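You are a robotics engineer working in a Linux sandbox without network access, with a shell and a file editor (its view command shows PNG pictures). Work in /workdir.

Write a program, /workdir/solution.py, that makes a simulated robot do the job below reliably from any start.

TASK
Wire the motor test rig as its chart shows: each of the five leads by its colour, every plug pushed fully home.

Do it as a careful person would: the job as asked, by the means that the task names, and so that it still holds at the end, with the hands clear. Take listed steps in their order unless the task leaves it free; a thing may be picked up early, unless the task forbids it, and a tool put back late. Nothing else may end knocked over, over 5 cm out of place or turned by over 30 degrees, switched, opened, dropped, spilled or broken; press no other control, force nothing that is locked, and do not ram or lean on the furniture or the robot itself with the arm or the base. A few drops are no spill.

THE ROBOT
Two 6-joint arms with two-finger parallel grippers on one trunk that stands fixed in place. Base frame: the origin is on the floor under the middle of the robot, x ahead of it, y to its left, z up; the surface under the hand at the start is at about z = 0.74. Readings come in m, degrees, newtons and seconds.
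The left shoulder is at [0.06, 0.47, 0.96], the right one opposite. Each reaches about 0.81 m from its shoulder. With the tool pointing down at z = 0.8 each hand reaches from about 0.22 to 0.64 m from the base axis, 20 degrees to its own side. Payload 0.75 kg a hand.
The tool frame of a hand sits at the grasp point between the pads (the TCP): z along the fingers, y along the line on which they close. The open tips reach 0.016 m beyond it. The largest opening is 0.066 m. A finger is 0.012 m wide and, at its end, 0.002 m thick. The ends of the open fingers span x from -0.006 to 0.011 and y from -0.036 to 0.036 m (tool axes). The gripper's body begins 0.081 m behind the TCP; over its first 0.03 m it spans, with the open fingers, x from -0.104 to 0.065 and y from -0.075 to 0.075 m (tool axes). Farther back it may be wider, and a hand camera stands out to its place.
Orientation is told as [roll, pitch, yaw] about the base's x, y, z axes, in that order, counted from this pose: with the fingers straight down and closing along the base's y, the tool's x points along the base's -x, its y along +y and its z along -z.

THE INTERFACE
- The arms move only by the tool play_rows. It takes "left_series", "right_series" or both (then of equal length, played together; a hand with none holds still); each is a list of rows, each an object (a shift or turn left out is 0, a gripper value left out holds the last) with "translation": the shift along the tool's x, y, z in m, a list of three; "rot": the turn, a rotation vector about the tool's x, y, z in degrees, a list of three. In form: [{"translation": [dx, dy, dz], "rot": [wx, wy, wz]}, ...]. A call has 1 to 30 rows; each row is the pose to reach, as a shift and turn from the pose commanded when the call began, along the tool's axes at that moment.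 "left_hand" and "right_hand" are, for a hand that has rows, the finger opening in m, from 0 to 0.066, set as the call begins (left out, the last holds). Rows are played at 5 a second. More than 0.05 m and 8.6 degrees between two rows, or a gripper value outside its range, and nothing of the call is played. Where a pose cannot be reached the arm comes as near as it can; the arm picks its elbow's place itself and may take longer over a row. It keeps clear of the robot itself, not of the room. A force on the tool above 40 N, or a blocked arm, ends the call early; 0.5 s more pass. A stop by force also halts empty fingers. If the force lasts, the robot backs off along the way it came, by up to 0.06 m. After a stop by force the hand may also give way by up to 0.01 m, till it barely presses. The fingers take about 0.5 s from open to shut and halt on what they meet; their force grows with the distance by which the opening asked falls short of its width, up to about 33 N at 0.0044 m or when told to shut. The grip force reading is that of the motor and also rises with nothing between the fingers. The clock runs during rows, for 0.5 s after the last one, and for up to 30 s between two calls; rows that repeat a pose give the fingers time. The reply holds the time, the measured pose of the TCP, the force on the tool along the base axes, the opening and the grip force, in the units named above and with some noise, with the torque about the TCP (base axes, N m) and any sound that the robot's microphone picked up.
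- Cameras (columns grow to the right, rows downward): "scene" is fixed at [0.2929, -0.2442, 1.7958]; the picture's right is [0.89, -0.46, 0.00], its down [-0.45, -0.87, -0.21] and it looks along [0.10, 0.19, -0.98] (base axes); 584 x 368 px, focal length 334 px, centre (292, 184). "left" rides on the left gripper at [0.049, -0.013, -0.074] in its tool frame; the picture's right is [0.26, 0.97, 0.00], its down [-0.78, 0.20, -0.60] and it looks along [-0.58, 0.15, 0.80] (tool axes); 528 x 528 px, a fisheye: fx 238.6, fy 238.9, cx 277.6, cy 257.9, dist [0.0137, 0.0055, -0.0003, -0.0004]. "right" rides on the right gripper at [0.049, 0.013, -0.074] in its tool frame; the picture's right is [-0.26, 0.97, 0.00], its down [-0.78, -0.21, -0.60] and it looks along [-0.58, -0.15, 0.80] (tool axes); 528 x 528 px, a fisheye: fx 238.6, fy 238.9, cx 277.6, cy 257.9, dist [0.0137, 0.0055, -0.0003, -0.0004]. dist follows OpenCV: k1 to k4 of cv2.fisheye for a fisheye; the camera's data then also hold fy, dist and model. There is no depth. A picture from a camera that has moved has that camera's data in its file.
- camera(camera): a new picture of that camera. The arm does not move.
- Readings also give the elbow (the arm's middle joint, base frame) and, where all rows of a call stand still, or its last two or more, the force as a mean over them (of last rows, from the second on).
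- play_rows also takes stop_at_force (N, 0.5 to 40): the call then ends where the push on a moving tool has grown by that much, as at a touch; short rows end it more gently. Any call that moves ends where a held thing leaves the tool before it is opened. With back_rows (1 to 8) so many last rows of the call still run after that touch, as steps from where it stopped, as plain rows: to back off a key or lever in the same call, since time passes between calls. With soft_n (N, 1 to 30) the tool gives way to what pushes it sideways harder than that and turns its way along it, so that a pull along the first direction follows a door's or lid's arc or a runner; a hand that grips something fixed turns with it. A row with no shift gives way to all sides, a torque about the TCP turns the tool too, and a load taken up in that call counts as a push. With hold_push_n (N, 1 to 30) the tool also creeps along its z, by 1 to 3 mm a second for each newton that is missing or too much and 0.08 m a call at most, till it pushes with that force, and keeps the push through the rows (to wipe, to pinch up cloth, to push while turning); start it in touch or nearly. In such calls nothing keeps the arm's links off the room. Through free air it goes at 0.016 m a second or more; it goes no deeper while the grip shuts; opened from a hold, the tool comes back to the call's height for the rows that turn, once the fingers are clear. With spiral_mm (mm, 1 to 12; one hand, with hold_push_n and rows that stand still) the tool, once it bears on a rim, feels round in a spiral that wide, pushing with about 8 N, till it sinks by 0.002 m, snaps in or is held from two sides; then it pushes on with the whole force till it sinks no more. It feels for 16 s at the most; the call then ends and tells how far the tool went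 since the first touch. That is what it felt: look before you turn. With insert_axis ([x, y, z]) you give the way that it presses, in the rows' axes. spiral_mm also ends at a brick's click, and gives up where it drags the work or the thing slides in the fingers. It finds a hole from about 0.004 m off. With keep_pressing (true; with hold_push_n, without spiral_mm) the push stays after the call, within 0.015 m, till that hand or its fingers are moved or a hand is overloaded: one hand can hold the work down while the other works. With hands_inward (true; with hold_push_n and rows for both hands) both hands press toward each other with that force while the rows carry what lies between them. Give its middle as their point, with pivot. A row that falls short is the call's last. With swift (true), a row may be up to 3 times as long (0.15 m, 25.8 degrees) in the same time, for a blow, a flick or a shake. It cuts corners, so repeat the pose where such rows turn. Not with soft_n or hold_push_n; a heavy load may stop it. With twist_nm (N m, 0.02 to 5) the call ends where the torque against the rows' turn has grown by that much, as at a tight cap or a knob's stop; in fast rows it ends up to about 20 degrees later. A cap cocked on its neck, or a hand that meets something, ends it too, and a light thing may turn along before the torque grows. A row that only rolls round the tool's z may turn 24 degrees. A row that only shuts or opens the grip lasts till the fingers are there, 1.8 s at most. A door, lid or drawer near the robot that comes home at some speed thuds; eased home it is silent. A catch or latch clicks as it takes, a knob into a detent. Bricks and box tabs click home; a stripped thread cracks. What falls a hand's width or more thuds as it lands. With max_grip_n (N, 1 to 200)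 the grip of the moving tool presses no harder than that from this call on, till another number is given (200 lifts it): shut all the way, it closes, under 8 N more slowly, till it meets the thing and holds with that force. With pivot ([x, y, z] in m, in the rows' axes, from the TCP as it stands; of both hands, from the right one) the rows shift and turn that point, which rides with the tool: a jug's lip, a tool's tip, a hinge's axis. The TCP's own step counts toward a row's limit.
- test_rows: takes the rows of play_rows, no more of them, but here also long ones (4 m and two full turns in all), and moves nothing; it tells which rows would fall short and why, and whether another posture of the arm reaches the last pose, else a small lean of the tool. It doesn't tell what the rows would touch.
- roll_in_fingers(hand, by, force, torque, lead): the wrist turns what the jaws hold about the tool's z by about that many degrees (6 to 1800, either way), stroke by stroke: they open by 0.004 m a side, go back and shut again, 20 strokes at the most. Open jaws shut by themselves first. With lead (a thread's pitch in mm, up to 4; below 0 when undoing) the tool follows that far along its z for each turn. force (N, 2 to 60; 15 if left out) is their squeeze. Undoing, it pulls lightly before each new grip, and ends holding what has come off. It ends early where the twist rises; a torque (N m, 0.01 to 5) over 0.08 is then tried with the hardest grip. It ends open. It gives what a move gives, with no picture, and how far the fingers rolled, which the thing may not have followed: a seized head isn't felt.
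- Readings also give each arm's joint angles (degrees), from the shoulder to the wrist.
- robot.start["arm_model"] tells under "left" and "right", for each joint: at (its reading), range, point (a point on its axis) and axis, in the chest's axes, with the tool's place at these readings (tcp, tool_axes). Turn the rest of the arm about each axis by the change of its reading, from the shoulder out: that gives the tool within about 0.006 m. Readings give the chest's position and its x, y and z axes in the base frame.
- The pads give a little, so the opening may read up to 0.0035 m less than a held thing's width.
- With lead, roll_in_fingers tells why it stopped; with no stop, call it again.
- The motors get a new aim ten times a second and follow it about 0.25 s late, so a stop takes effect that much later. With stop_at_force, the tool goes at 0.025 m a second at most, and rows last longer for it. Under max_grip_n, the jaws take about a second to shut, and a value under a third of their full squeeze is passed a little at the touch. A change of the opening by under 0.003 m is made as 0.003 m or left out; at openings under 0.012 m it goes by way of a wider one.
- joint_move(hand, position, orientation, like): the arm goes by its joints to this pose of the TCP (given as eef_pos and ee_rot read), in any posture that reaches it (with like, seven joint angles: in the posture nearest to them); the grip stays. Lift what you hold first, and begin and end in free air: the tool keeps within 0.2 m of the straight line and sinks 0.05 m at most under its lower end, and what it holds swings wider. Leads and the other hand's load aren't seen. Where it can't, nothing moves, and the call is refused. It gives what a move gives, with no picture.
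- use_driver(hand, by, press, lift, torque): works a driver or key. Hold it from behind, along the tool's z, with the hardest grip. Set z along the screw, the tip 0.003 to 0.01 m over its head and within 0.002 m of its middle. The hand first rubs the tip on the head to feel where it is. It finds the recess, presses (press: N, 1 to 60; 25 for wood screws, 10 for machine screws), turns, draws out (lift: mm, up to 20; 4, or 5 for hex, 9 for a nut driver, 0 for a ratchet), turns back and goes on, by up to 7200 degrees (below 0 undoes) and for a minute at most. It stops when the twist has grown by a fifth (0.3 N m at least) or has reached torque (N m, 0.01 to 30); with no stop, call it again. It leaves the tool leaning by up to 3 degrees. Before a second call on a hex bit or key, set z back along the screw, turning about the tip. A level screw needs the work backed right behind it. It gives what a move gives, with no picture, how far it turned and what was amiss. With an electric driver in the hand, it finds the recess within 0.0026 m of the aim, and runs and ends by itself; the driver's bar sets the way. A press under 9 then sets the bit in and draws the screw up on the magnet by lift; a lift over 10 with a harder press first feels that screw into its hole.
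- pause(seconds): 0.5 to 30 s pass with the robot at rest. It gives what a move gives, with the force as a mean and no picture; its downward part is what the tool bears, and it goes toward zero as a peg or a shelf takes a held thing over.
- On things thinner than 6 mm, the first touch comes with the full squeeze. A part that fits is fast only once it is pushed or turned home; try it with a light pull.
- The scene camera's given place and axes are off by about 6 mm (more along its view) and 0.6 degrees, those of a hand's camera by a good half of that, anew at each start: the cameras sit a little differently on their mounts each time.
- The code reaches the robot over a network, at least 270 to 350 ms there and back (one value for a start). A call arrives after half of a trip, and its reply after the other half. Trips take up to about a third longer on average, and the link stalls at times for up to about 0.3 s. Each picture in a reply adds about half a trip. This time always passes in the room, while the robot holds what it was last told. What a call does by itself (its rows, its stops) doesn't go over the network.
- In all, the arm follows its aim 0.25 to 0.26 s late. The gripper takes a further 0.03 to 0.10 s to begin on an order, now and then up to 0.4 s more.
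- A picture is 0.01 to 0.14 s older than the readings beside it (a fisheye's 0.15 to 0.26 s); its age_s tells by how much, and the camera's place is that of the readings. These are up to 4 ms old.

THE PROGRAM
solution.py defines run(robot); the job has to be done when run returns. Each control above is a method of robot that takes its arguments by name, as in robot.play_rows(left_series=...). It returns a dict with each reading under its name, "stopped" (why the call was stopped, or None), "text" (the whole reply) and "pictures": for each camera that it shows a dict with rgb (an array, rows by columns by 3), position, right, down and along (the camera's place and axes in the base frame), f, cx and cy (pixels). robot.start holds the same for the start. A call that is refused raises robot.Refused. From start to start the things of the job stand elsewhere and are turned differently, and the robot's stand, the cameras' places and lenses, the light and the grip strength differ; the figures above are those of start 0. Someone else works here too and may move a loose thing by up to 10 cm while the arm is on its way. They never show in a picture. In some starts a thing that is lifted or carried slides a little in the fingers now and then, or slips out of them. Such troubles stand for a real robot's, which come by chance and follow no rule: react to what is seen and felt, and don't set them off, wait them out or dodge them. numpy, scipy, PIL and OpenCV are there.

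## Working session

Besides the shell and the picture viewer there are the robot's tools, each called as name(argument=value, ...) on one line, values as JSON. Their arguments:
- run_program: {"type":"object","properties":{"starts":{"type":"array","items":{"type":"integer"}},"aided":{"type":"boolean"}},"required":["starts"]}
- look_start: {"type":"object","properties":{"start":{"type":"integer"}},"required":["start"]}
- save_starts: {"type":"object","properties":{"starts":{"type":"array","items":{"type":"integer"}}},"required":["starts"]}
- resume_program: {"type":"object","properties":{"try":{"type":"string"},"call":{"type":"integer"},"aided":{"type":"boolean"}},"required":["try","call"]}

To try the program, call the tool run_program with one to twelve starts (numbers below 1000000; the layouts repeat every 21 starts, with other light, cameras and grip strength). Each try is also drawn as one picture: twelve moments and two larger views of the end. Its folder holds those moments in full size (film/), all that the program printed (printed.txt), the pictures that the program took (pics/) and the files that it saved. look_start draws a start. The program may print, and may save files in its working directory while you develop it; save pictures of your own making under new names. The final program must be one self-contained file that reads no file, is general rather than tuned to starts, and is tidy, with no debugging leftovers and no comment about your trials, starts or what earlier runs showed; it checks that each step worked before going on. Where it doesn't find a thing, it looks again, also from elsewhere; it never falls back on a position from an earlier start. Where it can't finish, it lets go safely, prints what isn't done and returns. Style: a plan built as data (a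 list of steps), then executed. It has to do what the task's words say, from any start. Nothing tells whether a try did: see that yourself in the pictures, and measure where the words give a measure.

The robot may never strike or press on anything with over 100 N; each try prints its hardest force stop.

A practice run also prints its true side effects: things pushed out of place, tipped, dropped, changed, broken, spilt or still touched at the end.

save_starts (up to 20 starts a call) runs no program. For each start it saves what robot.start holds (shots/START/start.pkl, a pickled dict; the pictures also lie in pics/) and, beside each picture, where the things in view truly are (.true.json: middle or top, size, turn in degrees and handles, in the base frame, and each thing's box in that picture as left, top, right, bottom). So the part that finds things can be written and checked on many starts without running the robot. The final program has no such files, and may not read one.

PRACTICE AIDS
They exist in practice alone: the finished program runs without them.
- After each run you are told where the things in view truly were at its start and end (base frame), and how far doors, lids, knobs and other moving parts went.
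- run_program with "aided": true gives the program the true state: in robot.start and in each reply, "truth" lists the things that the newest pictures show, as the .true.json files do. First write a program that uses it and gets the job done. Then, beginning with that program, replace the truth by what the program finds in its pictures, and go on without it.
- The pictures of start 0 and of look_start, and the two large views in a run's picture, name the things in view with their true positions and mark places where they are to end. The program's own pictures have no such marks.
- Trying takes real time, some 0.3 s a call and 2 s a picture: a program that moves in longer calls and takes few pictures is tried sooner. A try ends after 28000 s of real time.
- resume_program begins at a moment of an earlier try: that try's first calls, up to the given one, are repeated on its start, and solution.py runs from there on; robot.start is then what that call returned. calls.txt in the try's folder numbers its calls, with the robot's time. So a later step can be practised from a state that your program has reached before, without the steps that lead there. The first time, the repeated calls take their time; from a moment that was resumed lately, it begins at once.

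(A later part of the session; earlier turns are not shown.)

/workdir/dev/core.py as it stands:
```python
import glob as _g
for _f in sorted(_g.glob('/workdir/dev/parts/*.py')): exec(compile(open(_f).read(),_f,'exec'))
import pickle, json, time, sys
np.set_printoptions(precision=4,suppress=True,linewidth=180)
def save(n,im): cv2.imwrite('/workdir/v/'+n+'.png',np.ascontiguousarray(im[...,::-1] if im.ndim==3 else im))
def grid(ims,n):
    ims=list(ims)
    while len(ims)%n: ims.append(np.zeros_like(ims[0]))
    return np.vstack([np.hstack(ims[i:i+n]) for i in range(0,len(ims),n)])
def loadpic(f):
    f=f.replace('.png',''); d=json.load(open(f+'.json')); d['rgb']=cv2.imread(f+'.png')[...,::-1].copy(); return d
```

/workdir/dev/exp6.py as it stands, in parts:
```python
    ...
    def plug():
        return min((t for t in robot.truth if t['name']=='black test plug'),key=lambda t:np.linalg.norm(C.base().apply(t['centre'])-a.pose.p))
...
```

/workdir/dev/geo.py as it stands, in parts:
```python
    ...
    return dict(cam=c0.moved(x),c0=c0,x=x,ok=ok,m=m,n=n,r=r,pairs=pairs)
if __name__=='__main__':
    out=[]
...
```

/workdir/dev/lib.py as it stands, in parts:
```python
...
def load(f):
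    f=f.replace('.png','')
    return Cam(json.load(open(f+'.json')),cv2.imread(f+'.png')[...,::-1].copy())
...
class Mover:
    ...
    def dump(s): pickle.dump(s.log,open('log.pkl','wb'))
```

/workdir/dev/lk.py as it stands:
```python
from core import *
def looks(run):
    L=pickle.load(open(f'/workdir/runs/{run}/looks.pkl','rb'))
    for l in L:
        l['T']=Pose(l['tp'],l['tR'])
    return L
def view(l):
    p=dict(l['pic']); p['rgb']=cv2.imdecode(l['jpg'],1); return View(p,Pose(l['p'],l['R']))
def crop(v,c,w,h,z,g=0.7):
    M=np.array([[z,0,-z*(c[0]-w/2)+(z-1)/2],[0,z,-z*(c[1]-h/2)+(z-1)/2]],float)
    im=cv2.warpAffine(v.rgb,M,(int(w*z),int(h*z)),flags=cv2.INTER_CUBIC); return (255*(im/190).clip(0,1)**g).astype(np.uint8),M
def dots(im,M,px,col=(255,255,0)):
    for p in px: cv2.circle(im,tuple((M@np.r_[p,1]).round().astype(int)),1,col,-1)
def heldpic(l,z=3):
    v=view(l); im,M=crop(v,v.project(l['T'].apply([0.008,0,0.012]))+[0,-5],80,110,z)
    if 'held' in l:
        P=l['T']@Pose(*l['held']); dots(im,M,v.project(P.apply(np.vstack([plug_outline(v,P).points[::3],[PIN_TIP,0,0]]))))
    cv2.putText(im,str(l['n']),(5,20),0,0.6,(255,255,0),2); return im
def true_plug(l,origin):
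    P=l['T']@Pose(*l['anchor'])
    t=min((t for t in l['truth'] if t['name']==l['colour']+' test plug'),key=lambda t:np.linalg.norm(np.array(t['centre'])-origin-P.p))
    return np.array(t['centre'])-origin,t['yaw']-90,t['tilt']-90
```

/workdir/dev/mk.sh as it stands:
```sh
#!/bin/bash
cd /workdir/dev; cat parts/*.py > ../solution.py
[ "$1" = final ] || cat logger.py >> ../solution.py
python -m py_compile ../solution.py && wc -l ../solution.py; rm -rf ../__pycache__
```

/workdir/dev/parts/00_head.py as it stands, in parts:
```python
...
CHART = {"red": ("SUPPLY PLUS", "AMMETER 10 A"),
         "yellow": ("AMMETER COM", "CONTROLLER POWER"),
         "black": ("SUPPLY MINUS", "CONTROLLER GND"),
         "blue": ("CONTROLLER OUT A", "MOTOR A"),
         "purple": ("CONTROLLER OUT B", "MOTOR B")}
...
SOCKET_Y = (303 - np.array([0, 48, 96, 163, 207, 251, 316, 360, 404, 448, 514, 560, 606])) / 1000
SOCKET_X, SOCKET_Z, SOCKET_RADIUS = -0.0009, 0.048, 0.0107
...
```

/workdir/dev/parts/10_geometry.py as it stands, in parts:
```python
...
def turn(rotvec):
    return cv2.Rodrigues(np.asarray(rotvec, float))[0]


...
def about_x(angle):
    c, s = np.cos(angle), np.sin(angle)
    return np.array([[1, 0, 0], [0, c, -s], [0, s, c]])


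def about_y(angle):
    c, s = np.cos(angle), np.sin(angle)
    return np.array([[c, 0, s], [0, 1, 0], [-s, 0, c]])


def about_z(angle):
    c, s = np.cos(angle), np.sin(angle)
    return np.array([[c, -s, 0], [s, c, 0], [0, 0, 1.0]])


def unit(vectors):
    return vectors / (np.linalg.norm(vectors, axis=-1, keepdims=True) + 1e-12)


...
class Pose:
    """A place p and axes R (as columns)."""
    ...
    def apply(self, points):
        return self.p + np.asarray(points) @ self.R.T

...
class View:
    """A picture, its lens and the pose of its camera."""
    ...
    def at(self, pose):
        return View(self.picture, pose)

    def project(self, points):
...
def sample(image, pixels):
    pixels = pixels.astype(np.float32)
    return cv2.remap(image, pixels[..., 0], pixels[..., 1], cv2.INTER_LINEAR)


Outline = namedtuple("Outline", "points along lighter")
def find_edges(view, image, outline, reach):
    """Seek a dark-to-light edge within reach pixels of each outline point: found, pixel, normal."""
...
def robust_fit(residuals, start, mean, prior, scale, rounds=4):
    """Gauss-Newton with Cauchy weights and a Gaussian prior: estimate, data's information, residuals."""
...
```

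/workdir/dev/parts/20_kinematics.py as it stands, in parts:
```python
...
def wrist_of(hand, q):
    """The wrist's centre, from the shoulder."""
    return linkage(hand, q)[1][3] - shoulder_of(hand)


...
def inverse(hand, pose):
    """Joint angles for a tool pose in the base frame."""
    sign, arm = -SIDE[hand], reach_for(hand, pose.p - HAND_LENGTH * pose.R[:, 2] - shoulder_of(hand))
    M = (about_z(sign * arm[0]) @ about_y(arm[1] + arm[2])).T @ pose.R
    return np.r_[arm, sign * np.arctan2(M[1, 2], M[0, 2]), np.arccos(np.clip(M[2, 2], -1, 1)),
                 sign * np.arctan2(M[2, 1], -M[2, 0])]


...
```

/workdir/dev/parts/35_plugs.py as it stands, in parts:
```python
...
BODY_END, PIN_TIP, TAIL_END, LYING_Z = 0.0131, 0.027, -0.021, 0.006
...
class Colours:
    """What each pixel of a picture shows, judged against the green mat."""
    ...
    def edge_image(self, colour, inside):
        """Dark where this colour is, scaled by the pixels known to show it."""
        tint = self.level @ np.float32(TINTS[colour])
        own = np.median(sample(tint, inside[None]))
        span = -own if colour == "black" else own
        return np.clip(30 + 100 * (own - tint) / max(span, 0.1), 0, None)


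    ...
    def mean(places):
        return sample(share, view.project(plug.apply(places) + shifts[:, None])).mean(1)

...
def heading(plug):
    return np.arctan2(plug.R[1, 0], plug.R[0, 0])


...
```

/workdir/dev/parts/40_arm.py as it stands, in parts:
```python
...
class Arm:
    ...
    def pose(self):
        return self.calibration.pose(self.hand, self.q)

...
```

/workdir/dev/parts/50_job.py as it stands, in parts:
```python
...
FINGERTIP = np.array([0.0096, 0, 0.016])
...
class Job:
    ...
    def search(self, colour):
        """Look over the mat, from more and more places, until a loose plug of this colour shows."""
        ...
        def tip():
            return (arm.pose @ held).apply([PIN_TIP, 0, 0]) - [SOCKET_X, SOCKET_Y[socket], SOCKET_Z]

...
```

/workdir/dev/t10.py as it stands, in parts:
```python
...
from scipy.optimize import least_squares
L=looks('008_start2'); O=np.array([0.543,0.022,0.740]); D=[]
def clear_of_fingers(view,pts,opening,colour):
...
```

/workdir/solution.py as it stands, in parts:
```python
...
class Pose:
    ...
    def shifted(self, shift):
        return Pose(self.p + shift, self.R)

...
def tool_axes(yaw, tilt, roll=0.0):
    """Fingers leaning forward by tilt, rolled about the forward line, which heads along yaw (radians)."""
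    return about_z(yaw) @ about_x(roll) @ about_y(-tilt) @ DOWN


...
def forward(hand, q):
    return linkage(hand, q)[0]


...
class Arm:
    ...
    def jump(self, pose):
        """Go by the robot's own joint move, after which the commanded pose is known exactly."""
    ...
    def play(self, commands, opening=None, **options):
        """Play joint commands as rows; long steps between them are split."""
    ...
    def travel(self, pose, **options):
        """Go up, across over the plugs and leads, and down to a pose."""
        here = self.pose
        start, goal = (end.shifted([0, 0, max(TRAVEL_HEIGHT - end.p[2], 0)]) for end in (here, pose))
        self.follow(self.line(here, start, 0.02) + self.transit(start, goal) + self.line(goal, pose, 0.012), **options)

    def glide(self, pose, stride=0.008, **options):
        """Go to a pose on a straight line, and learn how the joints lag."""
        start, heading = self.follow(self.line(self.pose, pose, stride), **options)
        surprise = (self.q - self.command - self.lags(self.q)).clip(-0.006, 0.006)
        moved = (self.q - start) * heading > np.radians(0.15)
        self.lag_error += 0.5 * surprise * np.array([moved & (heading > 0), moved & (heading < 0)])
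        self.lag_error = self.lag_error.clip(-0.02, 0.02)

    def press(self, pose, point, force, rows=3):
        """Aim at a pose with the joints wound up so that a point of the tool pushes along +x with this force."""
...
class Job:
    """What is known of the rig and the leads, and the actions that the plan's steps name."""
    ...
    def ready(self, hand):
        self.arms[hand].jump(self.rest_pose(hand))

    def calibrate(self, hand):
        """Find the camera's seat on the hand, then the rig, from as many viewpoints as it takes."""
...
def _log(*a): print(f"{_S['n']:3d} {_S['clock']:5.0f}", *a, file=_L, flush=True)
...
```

```bash
cd /workdir/dev; cat > t11.py <<'E'
from lk import *
import core
L=looks('008_start2'); O=np.array([0.543,0.022,0.740]); D=[]
def clear_of_fingers(view,pts,opening,colour):
    depths = np.arange(-0.02, 0.03 if colour == "black" else 0.0001, 0.001)
    probes = pts[:, None] + unit(pts - view.pose.p)[:, None] * depths[:, None]
    x, y, back = probes[..., 0], np.abs(probes[..., 1]), 0.016 - probes[..., 2]
    return ~np.any((back > -0.0007) & (x < 0.0103 + 0.21 * back) & (x > -0.0014 - 0.1 * back) & (y > opening / 2), 1)
ring=[]
for l in L:
    if 'held' not in l or l['colour']=='black' or l['n'] in (32,1246) or 870<l['n']<930: continue
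    c,yaw,pitch=true_plug(l,O); H=l['T']@Pose(*l['held']); v=view(l)
    roll=np.arcsin(H.R[2,1]); P=Pose(c,about_z(heading(H))@about_y(-np.radians(pitch))@about_x(roll))
    col=Colours(v.rgb); inside=np.linspace([-0.008, 0, 0.003], [0.008, 0, 0.003], 15)
    img=col.edge_image(l['colour'],v.project(H.apply(inside)))
    D.append((l,v,P,img))
    k=np.argmin(abs(SOCKET_Y-c[1])); g=np.arange(-0.012,0.01201,0.0002); y,z=np.meshgrid(SOCKET_Y[k]-g,SOCKET_Z-g)
    ring.append((l['hand'],k,sample(v.rgb,v.project(np.stack([0*y+SOCKET_X,y,z],-1))).astype(float)))
pickle.dump([(dict(hand=l['hand'],n=l['n'],colour=l['colour'],opening=l['opening'],tp=l['tp'],tR=l['tR'],pic=l['pic'],p=l['p'],R=l['R']),P.p,P.R,img) for l,v,P,img in D],open('inhand.pkl','wb'))
ims=[]
for key in sorted({r[:2] for r in ring}):
    m=np.mean([r[2] for r in ring if r[:2]==key],0); im=cv2.resize((255*(m/190).clip(0,1)**0.7).astype(np.uint8),None,fx=3,fy=3,interpolation=cv2.INTER_CUBIC)
    cv2.circle(im,(181,181),int(10.7*15),(255,255,0),1); cv2.drawMarker(im,(181,181),(255,255,0),0,100); cv2.putText(im,str(key),(5,20),0,0.5,(255,255,0),1); ims.append(im)
save('a',grid(ims,4))
E
python t11.py
```

```text
(no output)
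```

View /workdir/v/a.png

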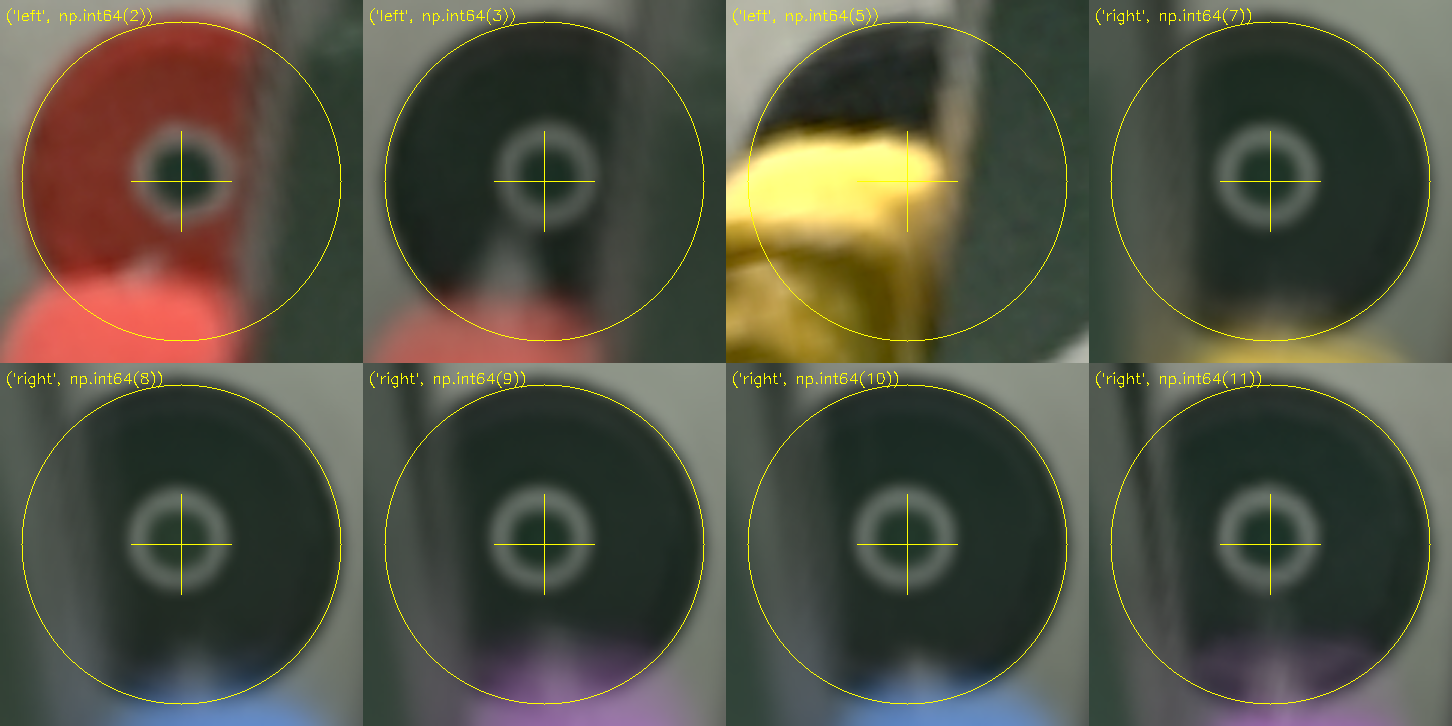

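```bash
cd /workdir/dev; cat > t12.py <<'E'
from core import *
import core
from scipy.optimize import least_squares
D=pickle.load(open('inhand.pkl','rb'))[::2]
def body(w,e,L,c):
    a=np.arange(48)*np.pi/24; s=np.stack([np.cos(a),np.sin(a)],1); s/=np.linalg.norm(s,e,axis=1,keepdims=True)
    return np.vstack([np.c_[np.full(48,x),s*r] for x,r in ((L,w),(-L,w))])
def clear_of_fingers(view,pts,opening):
    depths = np.arange(-0.02, 0.0001, 0.001)
    probes = pts[:, None] + unit(pts - view.pose.p)[:, None] * depths[:, None]
    x, y, back = probes[..., 0], np.abs(probes[..., 1]), 0.016 - probes[..., 2]
    return ~np.any((back > -0.0007) & (x < 0.0103 + 0.21 * back) & (x > -0.0014 - 0.1 * back) & (y > opening / 2), 1)
def outline(view, plug, B, tailr):
    eye, pixels = plug.inverse().apply(view.pose.p), view.project(plug.apply(B))
    hull = cv2.convexHull(pixels.astype(np.float32), returnPoints=False)[:, 0]
    points, along = [], []
    for i, j in zip(hull, np.roll(hull, -1)):
        count = max(1, int(np.linalg.norm(pixels[i] - pixels[j]) / 1.5))
        points.append(B[i] + (B[j] - B[i]) * (np.arange(count)[:, None] + 0.5) / count)
        along.append(np.tile(B[j] - B[i], (count, 1)))
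    points, along = np.vstack(points), np.vstack(along)
    outward = np.cross(along, points - eye)
    outward *= np.sign((outward * points).sum(1))[:, None]
    tail = np.linspace([-BODY_END - 0.001, 0, 0], [TAIL_END - 0.004, 0, 0], 12)
    clear = np.linalg.norm(np.cross(tail - eye, unit(points - eye)[:, None]), axis=2).min(1) > tailr
    return Outline(points[clear], along[clear], outward[clear])
def run(w,e,L,tailr=0.0045):
    B=body(w,e,L,0); res=[]; out=[]
    for l,p,R,img in D:
        v=View(dict(l['pic'],rgb=np.zeros((528,528,3),np.uint8)),Pose(l['p'],l['R'])); T=Pose(l['tp'],l['tR']).inverse(); G=Pose(p+[0,0,0.0004],R)
        moved=lambda s:G@Pose(s[:3],turn(s[3:6])); step=np.zeros(7); prior=np.diag(np.array([0.0005,0.0005,0.0005,0.005,0.06,0.005,0.4])**-2.)
        for reach in (3,2,2):
            P=moved(step); pts,al,o=outline(v,P,B,tailr); placed=Outline(P.apply(pts),al@P.R.T,o@P.R.T)
            f,px,nm=find_edges(v,img,placed,reach); f&=clear_of_fingers(v.at(T@v.pose),T.apply(placed.points),l['opening'])
            step,_,r=robust_fit(lambda x:((v.project(moved(x).apply(pts[f]))-px[f])*nm[f]).sum(1)+x[6],step,0,prior,0.25*reach,rounds=2)
        res.append(np.mean(np.log(1+(r/0.3)**2))); out.append(np.r_[step[:3]*1000,-np.degrees(step[4]),step[6],(moved(step).apply([0.027,0,0])-G.apply([0.027,0,0]))[2]*1000,l['hand']=='left',list(CHART).index(l['colour'])])
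    return np.mean(res),np.array(out)
if __name__=='__main__':
  for w,e,L in ((0.006,3,0.0131),(0.006,3.6,0.0131),(0.006,4.4,0.0131),(0.006,5.4,0.0131),(0.006,3.6,0.0136),(0.006,4.4,0.0136),(0.006,3,0.014),(0.006,3.6,0.014)):
    r,o=run(w,e,L); print(w,e,L,round(r,3),o[:,:6].mean(0).round(2),o[:,:6].std(0).round(2),[o[o[:,7]==k][:,5].mean().round(2) for k in (0,1,3,4)])
E
python t12.py
```

```text
0.006 3 0.0131 0.353 [-0.01  0.18  0.05  0.79  0.22  0.42] [0.21 0.3  0.24 0.88 0.14 0.57] [np.float64(-0.29), np.float64(0.48), np.float64(0.5), np.float64(0.41)]
0.006 3.6 0.0131 0.257 [-0.01  0.23  0.04  0.6   0.12  0.32] [0.22 0.31 0.25 0.83 0.14 0.53] [np.float64(-0.2), np.float64(0.43), np.float64(0.34), np.float64(0.33)]
0.006 4.4 0.0131 0.348 [0.03 0.26 0.04 0.5  0.   0.28] [0.22 0.32 0.25 0.88 0.12 0.55] [np.float64(-0.34), np.float64(0.39), np.float64(0.33), np.float64(0.27)]
0.006 5.4 0.0131 0.481 [ 0.04  0.26  0.03  0.71 -0.1   0.37] [0.21 0.33 0.24 1.34 0.13 0.7 ] [np.float64(-0.21), np.float64(0.38), np.float64(0.48), np.float64(0.32)]
0.006 3.6 0.0136 0.286 [ 0.07  0.23  0.   -0.7   0.06 -0.33] [0.22 0.3  0.26 0.86 0.14 0.54] [np.float64(-1.18), np.float64(-0.23), np.float64(-0.26), np.float64(-0.29)]
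0.006 4.4 0.0136 0.338 [ 0.08  0.27 -0.01 -0.62 -0.06 -0.31] [0.22 0.31 0.26 0.97 0.14 0.58] [np.float64(-1.09), np.float64(-0.22), np.float64(-0.25), np.float64(-0.26)]
0.006 3 0.014 0.489 [ 0.05  0.19 -0.04 -1.17  0.15 -0.6 ] [0.21 0.27 0.27 1.2  0.15 0.65] [np.float64(-1.62), np.float64(-0.47), np.float64(-0.52), np.float64(-0.55)]
0.006 3.6 0.014 0.339 [ 0.11  0.23 -0.04 -1.46  0.02 -0.73] [0.23 0.3  0.27 1.06 0.14 0.61] [np.float64(-1.77), np.float64(-0.63), np.float64(-0.65), np.float64(-0.68)]
```

```bash
cd /workdir/dev; cat > t13.py <<'E'
from lk import *
L=looks('008_start2'); O=np.array([0.543,0.022,0.7396]); groups={}
for l in L:
    if 'held' in l: groups.setdefault(tuple(l['anchor'][0]),[]).append(l)
for g in groups.values():
    s=''
    for l in g:
        c,yaw,pitch=true_plug(l,O); A=l['T']@Pose(*l['anchor']); pa=np.degrees(np.arcsin(A.R[2,0])); d=(c-A.p)*1000
        s+=f' | {d[0]:4.1f} {d[2]:4.1f} {pitch-pa:3.0f}'
    A=Pose(*g[0]['anchor']); tip=A.inverse().apply(FINGERTIP)*1000
    print(f"{g[0]['n']:4d}",g[0]['hand'][0],g[0]['colour'][:3],f'{tip[0]:4.1f} {tip[2]:4.1f}',s)
E
python t13.py
```

```text
  32 l red -0.8 -4.2  | -0.1 -6.0  17
  43 l red -1.8 -6.0  | -0.3 -2.4  11 | -0.1 -2.7  10 | -0.5 -3.0  13 | -0.9 -2.5  14 | -0.9 -2.5  14 | -0.4 -3.1  14 | -1.2 -2.4  15 | -0.5 -2.5  15
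 126 l yel -2.8 -5.7  | -0.9 -0.1  -0
 149 r yel -2.1 -3.0  |  0.5 -0.3   6 |  0.1  0.1   6 |  0.7 -0.3   6 |  0.2 -0.1   6 |  0.6  0.1   6 |  0.7 -0.2   6 |  0.1  0.2   7 | -0.1 -1.0   7
 215 l bla -1.4 -3.8  | -1.4  0.1  -3
 236 l bla -3.2 -4.5  | -2.4  1.3  -4 | -2.5  0.4  -4 | -2.4  0.7  -4
 272 r blu -2.8 -5.1  | -0.6  0.7   0 |  0.0  0.7  -0 |  0.1  0.8  -0 |  0.1  1.2   0 | -0.8  0.7   0 | -0.1  0.7  -1 | -0.0  0.8  -0 | -0.4  0.6   1
 339 r blu -1.7 -4.6  | -0.6  1.0  -2 | -0.7  1.4  -2 | -1.1  0.5  -1 | -1.1  1.2  -2 | -0.7  1.5  -1 | -1.3  1.3  -1 | -1.0  0.6  -1 | -1.2  1.1  -2
 405 r pur -1.6 -5.5  | -0.3  0.9   1 |  0.4  0.0   2 |  0.0  0.9   1 |  0.6  0.2   2 |  0.3  0.5   2 |  0.5  0.9   2 |  0.4  0.6   2 |  0.4  0.5   2
 472 r pur -0.4 -3.7  |  1.5 -0.5   5 |  0.6 -0.8   5 |  1.1 -1.1   5 |  1.3 -0.6   6 |  0.7 -0.5   5 |  1.3 -0.5   5 |  0.5 -0.9   5 |  1.4 -0.4   5
 538 l red -2.5 -6.0  | -0.9 -0.6  -2 | -0.6 -0.2  -2
 566 l red -2.6 -5.9  | -0.8  0.2  -1
 590 r yel -0.9 -2.6  |  1.2 -0.2   3 |  1.5 -0.3   3 |  0.6 -1.1   3 |  1.1 -1.0   3 |  0.6 -0.7   3 |  0.7 -0.3   3 |  1.4 -0.5   2 |  1.5 -1.0   2
 673 r blu -0.5 -4.4  |  1.0 -0.0   1 |  0.7 -0.1   1 |  0.5  0.2   2 |  0.7  0.3   2 |  0.2  0.3   1 |  0.1 -0.2   2 |  0.4 -0.1   2 |  0.4  0.5   3
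 738 r blu  0.5 -4.6  |  0.3  0.4   0 | -0.3 -0.6   1 | -0.3  0.4   2 |  0.3  0.1   2 | -0.2 -0.0   2 |  0.1  0.1   2 | -0.3 -0.3   2 |  0.4 -0.4   2
 808 r pur -1.8 -5.6  |  0.9  1.0   2 |  0.8  0.2   6 |  0.7  0.0   6 |  0.2 -0.6   6 |  0.9  0.1   6 |  0.7 -0.4   6 |  0.7 -0.7   6 |  1.1  0.2   6
 877 r pur -6.7 -2.4  |  1.4 -0.3   5 |  1.4 -0.9   5 |  0.5 -1.4   4 |  0.5 -1.7   5 |  0.6 -1.3   4 |  1.4 -0.4   6 |  1.4 -1.0   7 |  1.5 -1.0   8
 947 r yel  0.6 -4.0  |  0.3  0.6   1 |  0.7  0.4   1 |  0.6  0.3   1 |  0.6  0.5   1 |  0.3  0.6   1 |  0.9  0.1   1 |  1.0  0.9   2 |  0.8  0.6   2
1031 r blu -1.8 -4.0  | -0.0  1.8  -4 |  0.5  0.8  -4 |  0.0  1.5  -4 |  0.2  0.7  -4 |  0.9  1.0  -4 |  0.3  0.9  -5 |  0.2  1.1  -4 |  0.7  1.8  -4
1111 r blu  0.7 -3.6  |  1.4  0.1  -2 |  1.4  0.4  -2 |  1.8  1.0  -2 |  1.9  0.6  -3 |  1.3  0.9  -3 |  0.8  0.5  -2 |  1.4  0.6  -3 |  1.5  0.2  -3
1176 r pur -1.2 -3.4  |  1.6 -1.1   5 |  1.8 -1.3   8 |  2.1 -2.5   8 |  1.5 -1.9   8 |  2.6 -2.2   8 |  2.7 -1.9  10 |  2.4 -1.7  10 |  2.6 -1.9  10
1246 r yel -4.7  4.3  |  5.6  4.7  -1
1276 r blu  1.8 -3.1  | -0.2  0.1   1 | -0.1  0.4   1 | -0.6  0.7   1 | -0.3  0.9   2 | -0.8  0.7   2 | -0.6  0.6   2 | -0.4  0.9   2 | -0.1  0.8   2
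1341 r blu  1.4 -3.0  | -0.3  0.5  -1 | -0.6  0.0  -2 | -0.5  0.0  -1 |  0.1  0.4  -2 | -0.7  0.6  -1 | -0.3  0.7  -1 | -0.0  0.4  -1 |  0.2  0.5  -1
1408 r pur -1.1 -2.2  |  1.5 -1.4   2 |  1.8 -1.4   2 |  2.0 -1.8   1 |  1.4 -1.4   2 |  1.6 -1.2   2 |  1.6 -1.3   4 |  1.4 -1.5   3 |  1.1 -0.9   3
```

```bash
cd /workdir/dev; cat > t14.py <<'E'
import re,numpy as np
np.set_printoptions(precision=2,suppress=True,linewidth=200)
lines=open('/workdir/runs/008_start2/log.txt').read().split('\n'); A=[]
def parse(l):
    m=re.search(r'err \[(.*?)\] \[(.*?)\] dq (.*?) F \[(.*?)\]',l); return [np.array(g.split(),float) for g in m.groups()]
for i,l in enumerate(lines):
    if ' held ' in l and 'glide' in lines[i+1] and 'glide' in lines[i+3]:
        n=int(l.split()[0]); y=float(re.search(r'glide \[(.*?)\]',lines[i+1]).group(1).split()[1])
        a,b,c=(parse(lines[i+k]) for k in (1,2,3)); A.append(np.r_[n,y,a[0],b[0],c[0],a[2],b[2],b[3],c[3]])
A=np.array(A); print(len(A))
for y in (140,-58,-101,-145,-211,-257):
    S=A[abs(A[:,1]-y)<5]
    print(y,len(S),'e8',S[:,2:5].mean(0),S[:,2:5].std(0),'e2',S[:,5:8].mean(0),S[:,5:8].std(0),'e+3',S[:,8:11].mean(0),S[:,8:11].std(0))
    print('   dq8',S[:,11:17].mean(0),S[:,11:17].std(0),'dq2',S[:,17:23].mean(0),S[:,17:23].std(0),'F',S[:,23].mean().round(1),S[:,23].std().round(1),S[:,26].mean().round(1),S[:,26].std().round(1))
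print(np.corrcoef(A[:,3],A[:,6])[0,1],np.corrcoef(A[:,4],A[:,7])[0,1])
E
python t14.py; python - <<'E'
import json,glob,collections
c=collections.Counter()
for f in glob.glob('/workdir/shots/*/**/*.true.json',recursive=True):
    d=json.load(open(f)); d=d if isinstance(d,list) else d.get('things',d)
    for t in d: c[t['name']]+=1
print(c)
E
```

```text
152
140 9 e8 [ 0.51 -0.34  0.26] [0.78 0.8  0.51] e2 [-0.29 -0.67  0.09] [0.97 0.46 0.65] e+3 [-4.06 -1.22 -0.63] [1.8  0.58 1.02]
   dq8 [0.11 0.51 0.67 0.04 0.09 0.05] [0.17 0.49 0.38 0.37 0.3  0.43] dq2 [ 0.27  0.3   0.96 -0.11 -0.05  0.32] [0.1  0.07 0.16 0.38 0.22 0.4 ] F -4.3 1.3 -9.2 2.8
-58 24 e8 [0.55 0.16 0.51] [0.56 0.87 0.79] e2 [0.03 0.38 0.1 ] [0.49 0.69 0.72] e+3 [-4.15  2.69 -0.97] [0.57 0.83 0.95]
   dq8 [ 0.06  0.46  0.84 -0.01 -0.07 -0.04] [0.11 0.15 0.32 0.28 0.3  0.3 ] dq2 [ 0.1   0.46  0.92 -0.12 -0.18  0.03] [0.07 0.16 0.32 0.19 0.28 0.23] F -4.0 1.1 -7.3 1.4
-101 32 e8 [0.34 0.49 0.15] [0.72 0.91 0.79] e2 [0.28 0.29 0.1 ] [0.59 0.7  0.58] e+3 [-3.4   1.96 -0.37] [0.72 1.07 0.98]
   dq8 [ 0.1   0.65  0.67  0.02 -0.05 -0.11] [0.13 0.44 0.31 0.33 0.3  0.31] dq2 [ 0.14  0.51  0.86 -0.13 -0.2   0.01] [0.07 0.14 0.28 0.28 0.29 0.27] F -3.9 0.5 -8.1 2.1
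-145 32 e8 [0.55 0.41 0.25] [0.76 0.82 0.87] e2 [-0.28  0.53 -0.13] [0.59 0.65 0.45] e+3 [-4.34  2.43 -1.49] [1.13 1.04 0.95]
   dq8 [ 0.1   0.46  0.81 -0.   -0.2  -0.11] [0.07 0.13 0.28 0.37 0.27 0.37] dq2 [ 0.16  0.47  0.87 -0.11 -0.23  0.06] [0.1  0.11 0.24 0.29 0.24 0.36] F -3.9 0.9 -8.3 2.0
-211 32 e8 [0.64 0.04 0.34] [0.76 0.79 0.79] e2 [ 0.16  0.14 -0.16] [0.57 0.69 0.67] e+3 [-3.12  1.38 -1.28] [0.77 0.64 0.9 ]
   dq8 [ 0.06  0.54  0.62 -0.06 -0.07 -0.18] [0.12 0.4  0.26 0.36 0.23 0.42] dq2 [ 0.12  0.47  0.72 -0.26 -0.11  0.07] [0.08 0.13 0.23 0.3  0.21 0.32] F -3.3 0.5 -7.4 1.5
-257 16 e8 [0.57 0.69 0.44] [0.73 0.74 0.97] e2 [0.22 0.37 0.13] [0.5  0.64 0.7 ] e+3 [-3.74  1.54 -1.58] [1.09 0.7  1.2 ]
   dq8 [ 0.09  0.52  0.62 -0.14 -0.03 -0.1 ] [0.11 0.41 0.35 0.45 0.25 0.47] dq2 [ 0.09  0.4   0.8  -0.16 -0.18 -0.12] [0.09 0.12 0.2  0.36 0.24 0.41] F -3.9 0.9 -9.0 1.8
0.23175266152518864 0.09726109940730157
Counter({'red test plug': 120, 'yellow test plug': 120, 'black test plug': 120, 'blue test plug': 120, 'purple test plug': 114, 'red test lead': 60, 'yellow test lead': 60, 'black test lead': 60, 'blue test lead': 60, 'purple test lead': 60})
```

```bash
cd /workdir/dev; cat > exp7.py <<'E'

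def _run(robot):
    job = Job(robot); job.ready('left'); job.ready('right'); job.calibrate('left'); arm = job.arms['left']
    for y, forces in ((-0.035, (6, 10, 12, 13, 14, 15, 16, 17, 18, 20)), (0.115, (6, 14, 17, 19, 21, 23, 25, 27, 29))):
        R = tool_axes(0, np.radians(50), np.radians(-10)); pt = np.array([-0.0007, 0, 0.016])
        at = lambda x: Pose(np.array([x, y, 0.05]) - R @ pt, R)
        arm.travel(at(-0.015), opening=0); arm.glide(at(0.001), 0.004)
        try:
            for f in forces:
                p = at(0.0); arm.press(p, pt, f)
                _log('     cmd-meas mm', np.linalg.norm(forward('left', arm.command).p - forward('left', arm.q).p) * 1000)
        except Halted:
            _log('halted at', f, arm.pose.p * 1000, arm.force)
            arm.play([arm.command] * 3); _log('held', arm.pose.p * 1000, np.degrees(arm.q - arm.command), arm.force)
        else:
            arm.press(at(0), pt, 0)
        arm.glide(at(-0.03)); arm.glide(at(-0.02)); arm.jump(at(-0.04).shifted([0, 0, 0.04]))
E
./mk.sh; cat exp7.py >> ../solution.py
```

```text
1256 ../solution.py
```

run_program(starts=[2,0])

```text
start 2: the program ran to its end; ended at 58 s after 31 calls; force stops 1, the hardest at 40 N; side effects: none; picture: runs/009_start2/film.png
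truly, at the start (base frame, m): red test lead middle [0.373, 0.167, 0.742]; red test plug middle [0.496, 0.208, 0.746], turned 89.0 degrees; red test plug middle [0.494, 0.12, 0.746], turned 89.0 degrees; yellow test lead middle [0.294, -0.106, 0.742]; yellow test plug middle [0.424, -0.101, 0.746], turned 73.0 degrees; yellow test plug middle [0.398, -0.185, 0.746], turned 73.0 degrees; black test lead middle [0.342, 0.315, 0.742]; black test plug middle [0.444, 0.395, 0.746], turned 108.0 degrees; black test plug middle [0.471, 0.312, 0.746], turned 108.0 degrees; blue test lead middle [0.298, -0.241, 0.742]; blue test plug middle [0.427, -0.256, 0.746], turned 63.0 degrees; blue test plug middle [0.388, -0.335, 0.746], turned 63.0 degrees; purple test lead middle [0.285, 0.018, 0.742]; purple test plug middle [0.41, 0.051, 0.746], turned 85.0 degrees; purple test plug middle [0.402, -0.037, 0.746], turned 85.0 degrees
truly, at the end (base frame, m): red test lead middle [0.373, 0.167, 0.742]; red test plug middle [0.496, 0.208, 0.746], turned 89.0 degrees; red test plug middle [0.494, 0.12, 0.746], turned 89.0 degrees; yellow test lead middle [0.294, -0.106, 0.742]; yellow test plug middle [0.424, -0.101, 0.746], turned 73.0 degrees; yellow test plug middle [0.398, -0.185, 0.746], turned 73.0 degrees; black test lead middle [0.342, 0.315, 0.742]; black test plug middle [0.444, 0.395, 0.746], turned 108.0 degrees; black test plug middle [0.471, 0.312, 0.746], turned 108.0 degrees; blue test lead middle [0.298, -0.241, 0.742]; blue test plug middle [0.427, -0.256, 0.746], turned 63.0 degrees; blue test plug middle [0.388, -0.335, 0.746], turned 63.0 degrees; purple test lead middle [0.285, 0.018, 0.742]; purple test plug middle [0.41, 0.051, 0.746], turned 85.0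 degrees; purple test plug middle [0.402, -0.037, 0.746], turned 85.0 degrees

start 0: the program ran to its end; ended at 63 s after 31 calls; force stops 0; side effects: none; picture: runs/009_start0/film.png
truly, at the start (base frame, m): red test lead middle [0.371, 0.125, 0.742]; red test plug middle [0.494, 0.167, 0.746], turned 89.0 degrees; red test plug middle [0.492, 0.079, 0.746], turned 89.0 degrees; yellow test lead middle [0.277, -0.172, 0.743]; yellow test plug middle [0.39, -0.125, 0.746], turned 87.0 degrees; yellow test plug middle [0.406, -0.212, 0.746], turned 92.0 degrees; black test lead middle [0.333, 0.279, 0.742]; black test plug middle [0.461, 0.262, 0.746], turned 63.0 degrees; black test plug middle [0.421, 0.184, 0.746], turned 63.0 degrees; blue test lead middle [0.266, -0.186, 0.744]; blue test plug middle [0.395, -0.177, 0.746], turned 77.0 degrees; blue test plug middle [0.371, -0.261, 0.746], turned 77.0 degrees; purple test lead middle [0.365, -0.097, 0.742]; purple test plug middle [0.482, -0.146, 0.746], turned 86.0 degrees
truly, at the end (base frame, m): red test lead middle [0.371, 0.125, 0.742]; red test plug middle [0.494, 0.167, 0.746], turned 89.0 degrees; red test plug middle [0.492, 0.079, 0.746], turned 89.0 degrees; yellow test lead middle [0.277, -0.172, 0.743]; yellow test plug middle [0.39, -0.125, 0.746], turned 87.0 degrees; yellow test plug middle [0.406, -0.212, 0.746], turned 92.0 degrees; black test lead middle [0.333, 0.279, 0.742]; black test plug middle [0.461, 0.262, 0.746], turned 63.0 degrees; black test plug middle [0.421, 0.184, 0.746], turned 63.0 degrees; blue test lead middle [0.266, -0.186, 0.744]; blue test plug middle [0.395, -0.177, 0.746], turned 77.0 degrees; blue test plug middle [0.371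, -0.261, 0.746], turned 77.0 degrees; purple test lead middle [0.365, -0.097, 0.742]; purple test plug middle [0.492, -0.059, 0.746], turned 88.0 degrees; purple test plug middle [0.482, -0.146, 0.746], turned 86.0 degrees
```

```bash
cd /workdir; for s in 2 0; do awk '$1>=9' runs/009_start$s/log.txt | cut -c1-220; done; ls -la --time-style=full-iso runs/009_start*/log.txt runs/009_start*/solution.py
```

```text
  9    21   travel left [-27.7 -33.3  59.6] err [-0.8  0.  -2.9] [0.  0.4 0.1] dq -0.09 0.53 0.63 0.77 0.37 -0.33 F [-3.4  5.6  1.5]
 10    23   glide [-11.7 -33.3  59.6] err [-4.8 -0.8 -4.5] [0.5 0.5 0.2] dq 0.65 0.56 0.79 0.28 0.39 0.11 F [-8.4  7.5  2.3]
 11    25   press 6 x 0.0 tip [ -3.9 -36.   45. ] err [-3.8 -1.1 -4.9] [0.5 0.5 0. ] dq 3.53 1.09 0.67 1.51 0.42 -0.32 F [-17.3   6.1   1.8]
 11    25      cmd-meas mm 46.584141747797645
 12    26   press 10 x 0.0 tip [ -3.9 -36.2  44.8] err [-3.9 -1.3 -5.1] [0.3 0.4 0.3] dq 5.44 1.25 0.85 1.80 0.39 0.24 F [-20.    3.1   0.7]
 12    26      cmd-meas mm 69.05957870975358
 13    28   press 12 x 0.0 tip [ -3.9 -36.2  44.8] err [-3.9 -1.3 -5.2] [0.3 0.2 0.2] dq 6.40 1.30 1.07 1.69 0.27 0.53 F [-21.5   2.1   1.9]
 13    28      cmd-meas mm 80.45137316621026
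 14    30   press 13 x 0.0 tip [ -3.9 -36.3  44.7] err [-3.9 -1.4 -5.3] [0.4 0.1 0.1] dq 6.87 1.32 1.20 1.61 0.15 0.67 F [-24.    5.    4.1]
 14    30      cmd-meas mm 86.21660391532592
 15    31   press 14 x 0.0 tip [ -3.9 -36.3  44.7] err [-3.9 -1.4 -5.3] [ 0.4  0.1 -0. ] dq 7.32 1.29 1.35 1.71 0.01 0.67 F [-22.3   1.9   2.8]
 15    31      cmd-meas mm 91.90225080389284
 16    33       !! ['stopped in row 3 (left hand): the arm was blocked (hand on something outside); the commanded pose is now the measured one']
 16    33 halted at 15 [-17.  -34.1  54.3] [-1.2  2.6  0.4]
 17    34 held [-17.  -34.2  54.2] [ 0.   0.1 -0.2  0.1  0.1 -0. ] [-1.7  2.6  0.6]
 18    36   glide [-42.7 -33.3  59.6] err [ 3.  -6.4 15.3] [-1.2 -1.  -0.3] dq -0.04 1.69 -1.16 0.46 0.42 -0.69 F [ 4.  -7.3 -3.1]
 19    37   glide [-32.7 -33.3  59.6] err [ 6.1 -3.8 14.7] [-1.3 -1.  -0.2] dq 0.04 -0.36 -0.09 -0.17 0.03 -0.18 F [-3.2  5.2  2.1]
 21    42   travel left [-27.7 116.7  59.6] err [-0.9  1.8 -2.2] [0.  0.1 0.3] dq 0.19 0.33 0.93 0.12 0.09 0.23 F [-1.8  1.9  1.8]
 22    44   glide [-11.7 116.7  59.6] err [-3.4  1.5 -2.8] [-0.1  0.5  0.2] dq 0.32 0.13 1.28 -0.09 0.13 0.61 F [-7.7  6.   5.4]
 23    46   press 6 x 0.0 tip [ -2.2 116.3  46.9] err [-2.2  1.3 -2.9] [-0.   0.5  0.1] dq 2.22 0.42 1.60 0.54 -0.41 0.30 F [-18.4   7.6   5.6]
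 23    46      cmd-meas mm 28.729434088865368
 24    47   press 14 x 0.0 tip [ -2.1 116.1  46.7] err [-2.1  1.  -3.2] [0.1 0.4 0.1] dq 4.91 0.81 2.03 1.29 -0.71 0.09 F [-30.7   7.8   6.7]
 24    47      cmd-meas mm 56.74123403518728
 25    49   press 17 x 0.0 tip [ -2.  116.1  46.6] err [-2.   1.1 -3.3] [0.2 0.4 0.2] dq 5.91 0.95 2.25 1.28 -0.81 0.31 F [-33.8   8.    4.6]
 25    49      cmd-meas mm 67.42670421522355
 26    50   press 19 x 0.0 tip [ -2.1 115.9  46.7] err [-2.1  0.8 -3.2] [0.3 0.4 0.1] dq 6.60 1.03 2.32 1.75 -0.90 -0.17 F [-36.8   8.3   6.7]
 26    50      cmd-meas mm 74.7661953355565
 27    52       !! ['stopped in row 4 (left hand): the force on the tool passed its limit at 40 N (the readings are from after the stop); the commanded pose is now the measured one']
 27    52 halted at 21 [-15.1 118.6  56.4] [-7.8 -2.4  5.1]
 28    53 held [-15.3 118.2  56.9] [ 0.1 -0.   0.1 -0.5  0.1  0.1] [-2.6  1.8  0.4]
 29    55   glide [-42.7 116.7  59.6] err [ 2.2 -3.9  9.1] [-0.4 -1.  -0.5] dq 0.03 1.09 -0.46 -0.12 0.01 -0.42 F [ 3.2 -3.2 -3.2]
 30    56   glide [-32.7 116.7  59.6] err [ 4.4 -2.4 10.2] [-0.5 -1.4 -0. ] dq 0.23 -0.49 0.42 -0.90 0.65 0.54 F [-2.3  2.3  1.2]
 31    57 real 61 cpu 2
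  9    24   travel left [-27.7 -33.3  59.6] err [-1.2 -0.2 -2.1] [-0.1  0.2 -0.2] dq -0.09 0.15 1.32 0.37 -0.09 0.02 F [-3.1  5.1  2.2]
 10    26   glide [-11.7 -33.3  59.6] err [-6.   4.1 -5.2] [0.  0.6 0.1] dq 0.41 -2.10 6.34 -1.63 -1.93 3.25 F [-3.1  3.3  1.2]
 11    27   press 6 x 0.0 tip [ -1.6 -27.9  45. ] err [-1.5  7.  -4.9] [0.5 0.4 0.1] dq 3.15 -1.72 5.91 -0.60 -1.79 2.45 F [-10.    4.3   0.4]
 11    27      cmd-meas mm 43.682467527632895
 12    29   press 10 x 0.0 tip [ -1.4 -28.   45. ] err [-1.3  6.9 -5. ] [0.6 0.2 0.1] dq 5.21 -1.49 5.89 -0.09 -1.71 2.48 F [-15.4   5.5   1.1]
 12    29      cmd-meas mm 69.10597999011931
 13    31   press 12 x 0.0 tip [ -1.1 -28.   44.9] err [-1.1  6.9 -5.1] [0.5 0.  0.1] dq 6.23 -1.44 6.05 0.03 -1.81 2.80 F [-12.8  -5.9   2.1]
 13    31      cmd-meas mm 81.94406441173115
 14    32   press 13 x 0.0 tip [ -1.1 -28.   44.9] err [-1.1  6.8 -5.1] [ 0.6 -0.1  0.1] dq 6.76 -1.41 6.14 0.05 -1.82 2.93 F [-13.8  -5.6   2. ]
 14    32      cmd-meas mm 88.45269397664569
 15    34   press 14 x 0.0 tip [ -1.2 -27.9  45. ] err [-1.2  6.9 -5. ] [ 0.8 -0.1  0.1] dq 7.32 -1.23 5.86 0.27 -1.51 2.62 F [-17.   -0.4   0.6]
 15    34      cmd-meas mm 94.99096830497385
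 16    36       !! ['stopped in row 4 (left hand): the arm was blocked (hand on something outside); the commanded pose is now the measured one']
 16    36 halted at 15 [-14.6 -26.8  54.6] [-2.7  5.3  1.1]
 17    37 held [-14.3 -27.4  56.1] [ 0.   0.  -0.4  0.2  0.1 -0.2] [-1.2  0.9  0.7]
 18    39   glide [-42.7 -33.3  59.6] err [ 2.9 -2.2 15.8] [-1.5 -1.1 -0.2] dq -0.24 0.84 1.01 -0.78 -0.49 0.95 F [ 4.7 -8.2 -3.1]
 19    41   glide [-32.7 -33.3  59.6] err [ 4.6 -0.9 11.7] [-1.1 -0.4  0.4] dq -0.01 -0.57 0.28 -0.11 -0.26 0.27 F [-4.   6.9  1.3]
 21    46   travel left [-27.7 116.7  59.6] err [ 0.6  2.2 -4.8] [0.4 0.6 0.2] dq -0.08 0.39 0.58 1.00 0.03 -0.81 F [-1.5  2.7  1.9]
 22    48   glide [-11.7 116.7  59.6] err [-1.6  0.6 -4.9] [0.3 0.7 0.2] dq 0.21 0.34 0.64 0.79 0.18 -0.38 F [-3.8  3.3  2.6]
 23    50   press 6 x 0.0 tip [ -0.5 115.5  44.8] err [-0.4  0.4 -5.1] [-0.   0.3  0.2] dq 2.36 0.89 0.93 0.45 -0.14 0.63 F [-11.4   1.6   3.2]
 23    50      cmd-meas mm 29.650402553669455
 24    52   press 14 x 0.0 tip [ -0.3 115.5  44.8] err [-0.2  0.4 -5.2] [ 0.3  0.3 -0.2] dq 5.22 1.15 1.47 1.21 -0.66 0.10 F [-18.8   1.5   0.1]
 24    52      cmd-meas mm 60.99253493151272
 25    53   press 17 x 0.0 tip [ -0.2 115.4  44.7] err [-0.1  0.4 -5.2] [ 0.4  0.2 -0.2] dq 6.32 1.29 1.66 1.28 -0.75 0.30 F [-25.1   4.1   1.1]
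 25    53      cmd-meas mm 73.04270493183326
 26    55   press 19 x 0.0 tip [ -0.2 115.5  44.6] err [-0.1  0.4 -5.3] [ 0.6  0.2 -0.3] dq 7.06 1.38 1.72 1.75 -0.79 -0.14 F [-27.2   2.6   0.2]
 26    55      cmd-meas mm 81.16899780712585
 27    57       !! ['stopped in row 4 (left hand): the arm was blocked (hand on something outside); the commanded pose is now the measured one']
 27    57 halted at 21 [-13.3 116.8  54.4] [-4.8  3.4  2.9]
 28    58 held [-13.4 116.7  54.3] [ 0.  -0.   0.  -0.1 -0.  -0.3] [-0.4  0.1  0.1]
 29    60   glide [-42.7 116.7  59.6] err [ 3.4 -4.  10.2] [-0.5 -0.9 -0.3] dq -0.15 1.28 -0.49 0.14 -0.17 -0.57 F [ 3.3 -4.  -3. ]
 30    62   glide [-32.7 116.7  59.6] err [ 3.1 -2.7  8.3] [-0.5 -0.6 -0.2] dq 0.09 -0.50 0.27 -0.02 0.13 -0.25 F [-2.3  2.4  1.4]
 31    63 real 63 cpu 2
-rw-r--r-- 1 agent agent  3998 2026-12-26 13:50:07.956772425 +0000 runs/009_start0/log.txt
-rw-r--r-- 1 agent agent 61222 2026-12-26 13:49:03.868698436 +0000 runs/009_start0/solution.py
-rw-r--r-- 1 agent agent  4014 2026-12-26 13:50:05.940888963 +0000 runs/009_start2/log.txt
-rw-r--r-- 1 agent agent 61222 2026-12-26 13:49:04.256516853 +0000 runs/009_start2/solution.py
```

```bash
cd /workdir/dev; grep -n "" ../runs/009_start0/calls.txt | sed -n 9,12p | cut -c1-300; cat > t15.py <<'E'
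from core import *
for rig in ((0.543,-0.021),(0.543,0.022)):
    R = tool_axes(0, np.radians(50), np.radians(-10))
    for x in (-0.0277,-0.0117):
        q=inverse('left',Pose([rig[0]+x,rig[1]-0.0333,0.7996],R)); print(rig,x,np.degrees(q).round(1),np.linalg.norm(wrist_of('left',q)))
E
python t15.py; python - <<'E'
import pickle
d=pickle.load(open('/workdir/shots/0/start.pkl','rb')); 
for j in d['arm_model']['left']['joints'] if 'joints' in d['arm_model']['left'] else d['arm_model']['left'].items(): print(j)
E
sed -n 1,8p ../runs/009_start0/log.txt
```

```text
9:9 23.6 s play_rows
10:10 25.6 s play_rows
11:11 27.4 s play_rows
12:12 29.1 s play_rows
(0.543, -0.021) -0.0277 [ 58.9  67.9  39.9 -52.9  48.6  91.8] 0.5869980394745941
(0.543, -0.021) -0.0117 [ 57.6  71.5  32.5 -50.1  50.   86.9] 0.5953964796148105
(0.543, 0.022) -0.0277 [ 56.6  57.9  60.5 -61.7  41.1 102.8] 0.5506749164513625
(0.543, 0.022) -0.0117 [ 55.3  60.   56.3 -59.4  41.1  99. ] 0.5596187391424697
('at', [60.44, 15.88, 0.0, 65.66, -0.02, 99.37, 60.23])
('range', [[-175.0, 175.0], [-104.0, 70.0], [0.0, 0.0], [2.0, 178.0], [-175.0, 175.0], [-105.0, 126.0], [-175.0, 175.0]])
('point', [[0.06, 0.47, -0.0481], [0.06, 0.47, 0.0], [0.06, 0.47, 0.0], [0.1287, 0.3488, 0.2723], [0.2263, 0.1767, 0.3017], [0.2751, 0.0907, 0.3164], [0.2743, 0.0921, 0.2117]])
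('axis', [[0.0, 0.0, -1.0], [0.8698, 0.4933, 0.0], [0.0, 0.0, 0.0], [0.8698, 0.4933, 0.0], [-0.488, 0.8604, -0.1471], [0.8698, 0.4934, 0.0003], [0.0076, -0.0139, 0.9999]])
('slides', [False, False, False, False, False, False, False])
('tcp', [0.2737, 0.0934, 0.1167])
('tool_axes', [[-1.0, 0.0028, 0.0068], [0.0029, 0.9999, 0.0139], [-0.0068, 0.0139, -0.9999]])
  3     9   travel left [-140.  140.  170.] err [-0.3 -1.2  0.6] [-0.3 -0.3 -0. ] dq 0.07 0.28 0.83 -0.40 0.37 0.71 F [-1.4  2.1  1.1]
  5    13   travel left [-120.  200.  150.] err [ 1.4 -0.2  0.7] [-0.3  0.1 -0.1] dq -0.11 1.55 0.63 0.59 0.07 -0.71 F [ 0.5 -0.9 -2.1]
  6    13 mount [ 2.4  0.7 -5.1  1.4 -0.5  1.4]
  6    13     sight left True [-9.5 23.3  3.2] [ 0.7 -0.7 -1.5]
  6    13     sight left True [ 0.5  0.3 -1.4] [0.6 0.3 0.2]
  7    18   travel left [-80. 120. 110.] err [ 1.   1.2 -2. ] [0.1 0.  0.2] dq -0.26 0.48 0.81 0.20 -0.27 0.02 F [-2.   3.4  0.8]
  8    18     sight left True [ 0.3 -0.4  0.2] [ 0.  -0.2  0.1]
  9    24   travel left [-27.7 -33.3  59.6] err [-1.2 -0.2 -2.1] [-0.1  0.2 -0.2] dq -0.09 0.15 1.32 0.37 -0.09 0.02 F [-3.1  5.1  2.2]
```

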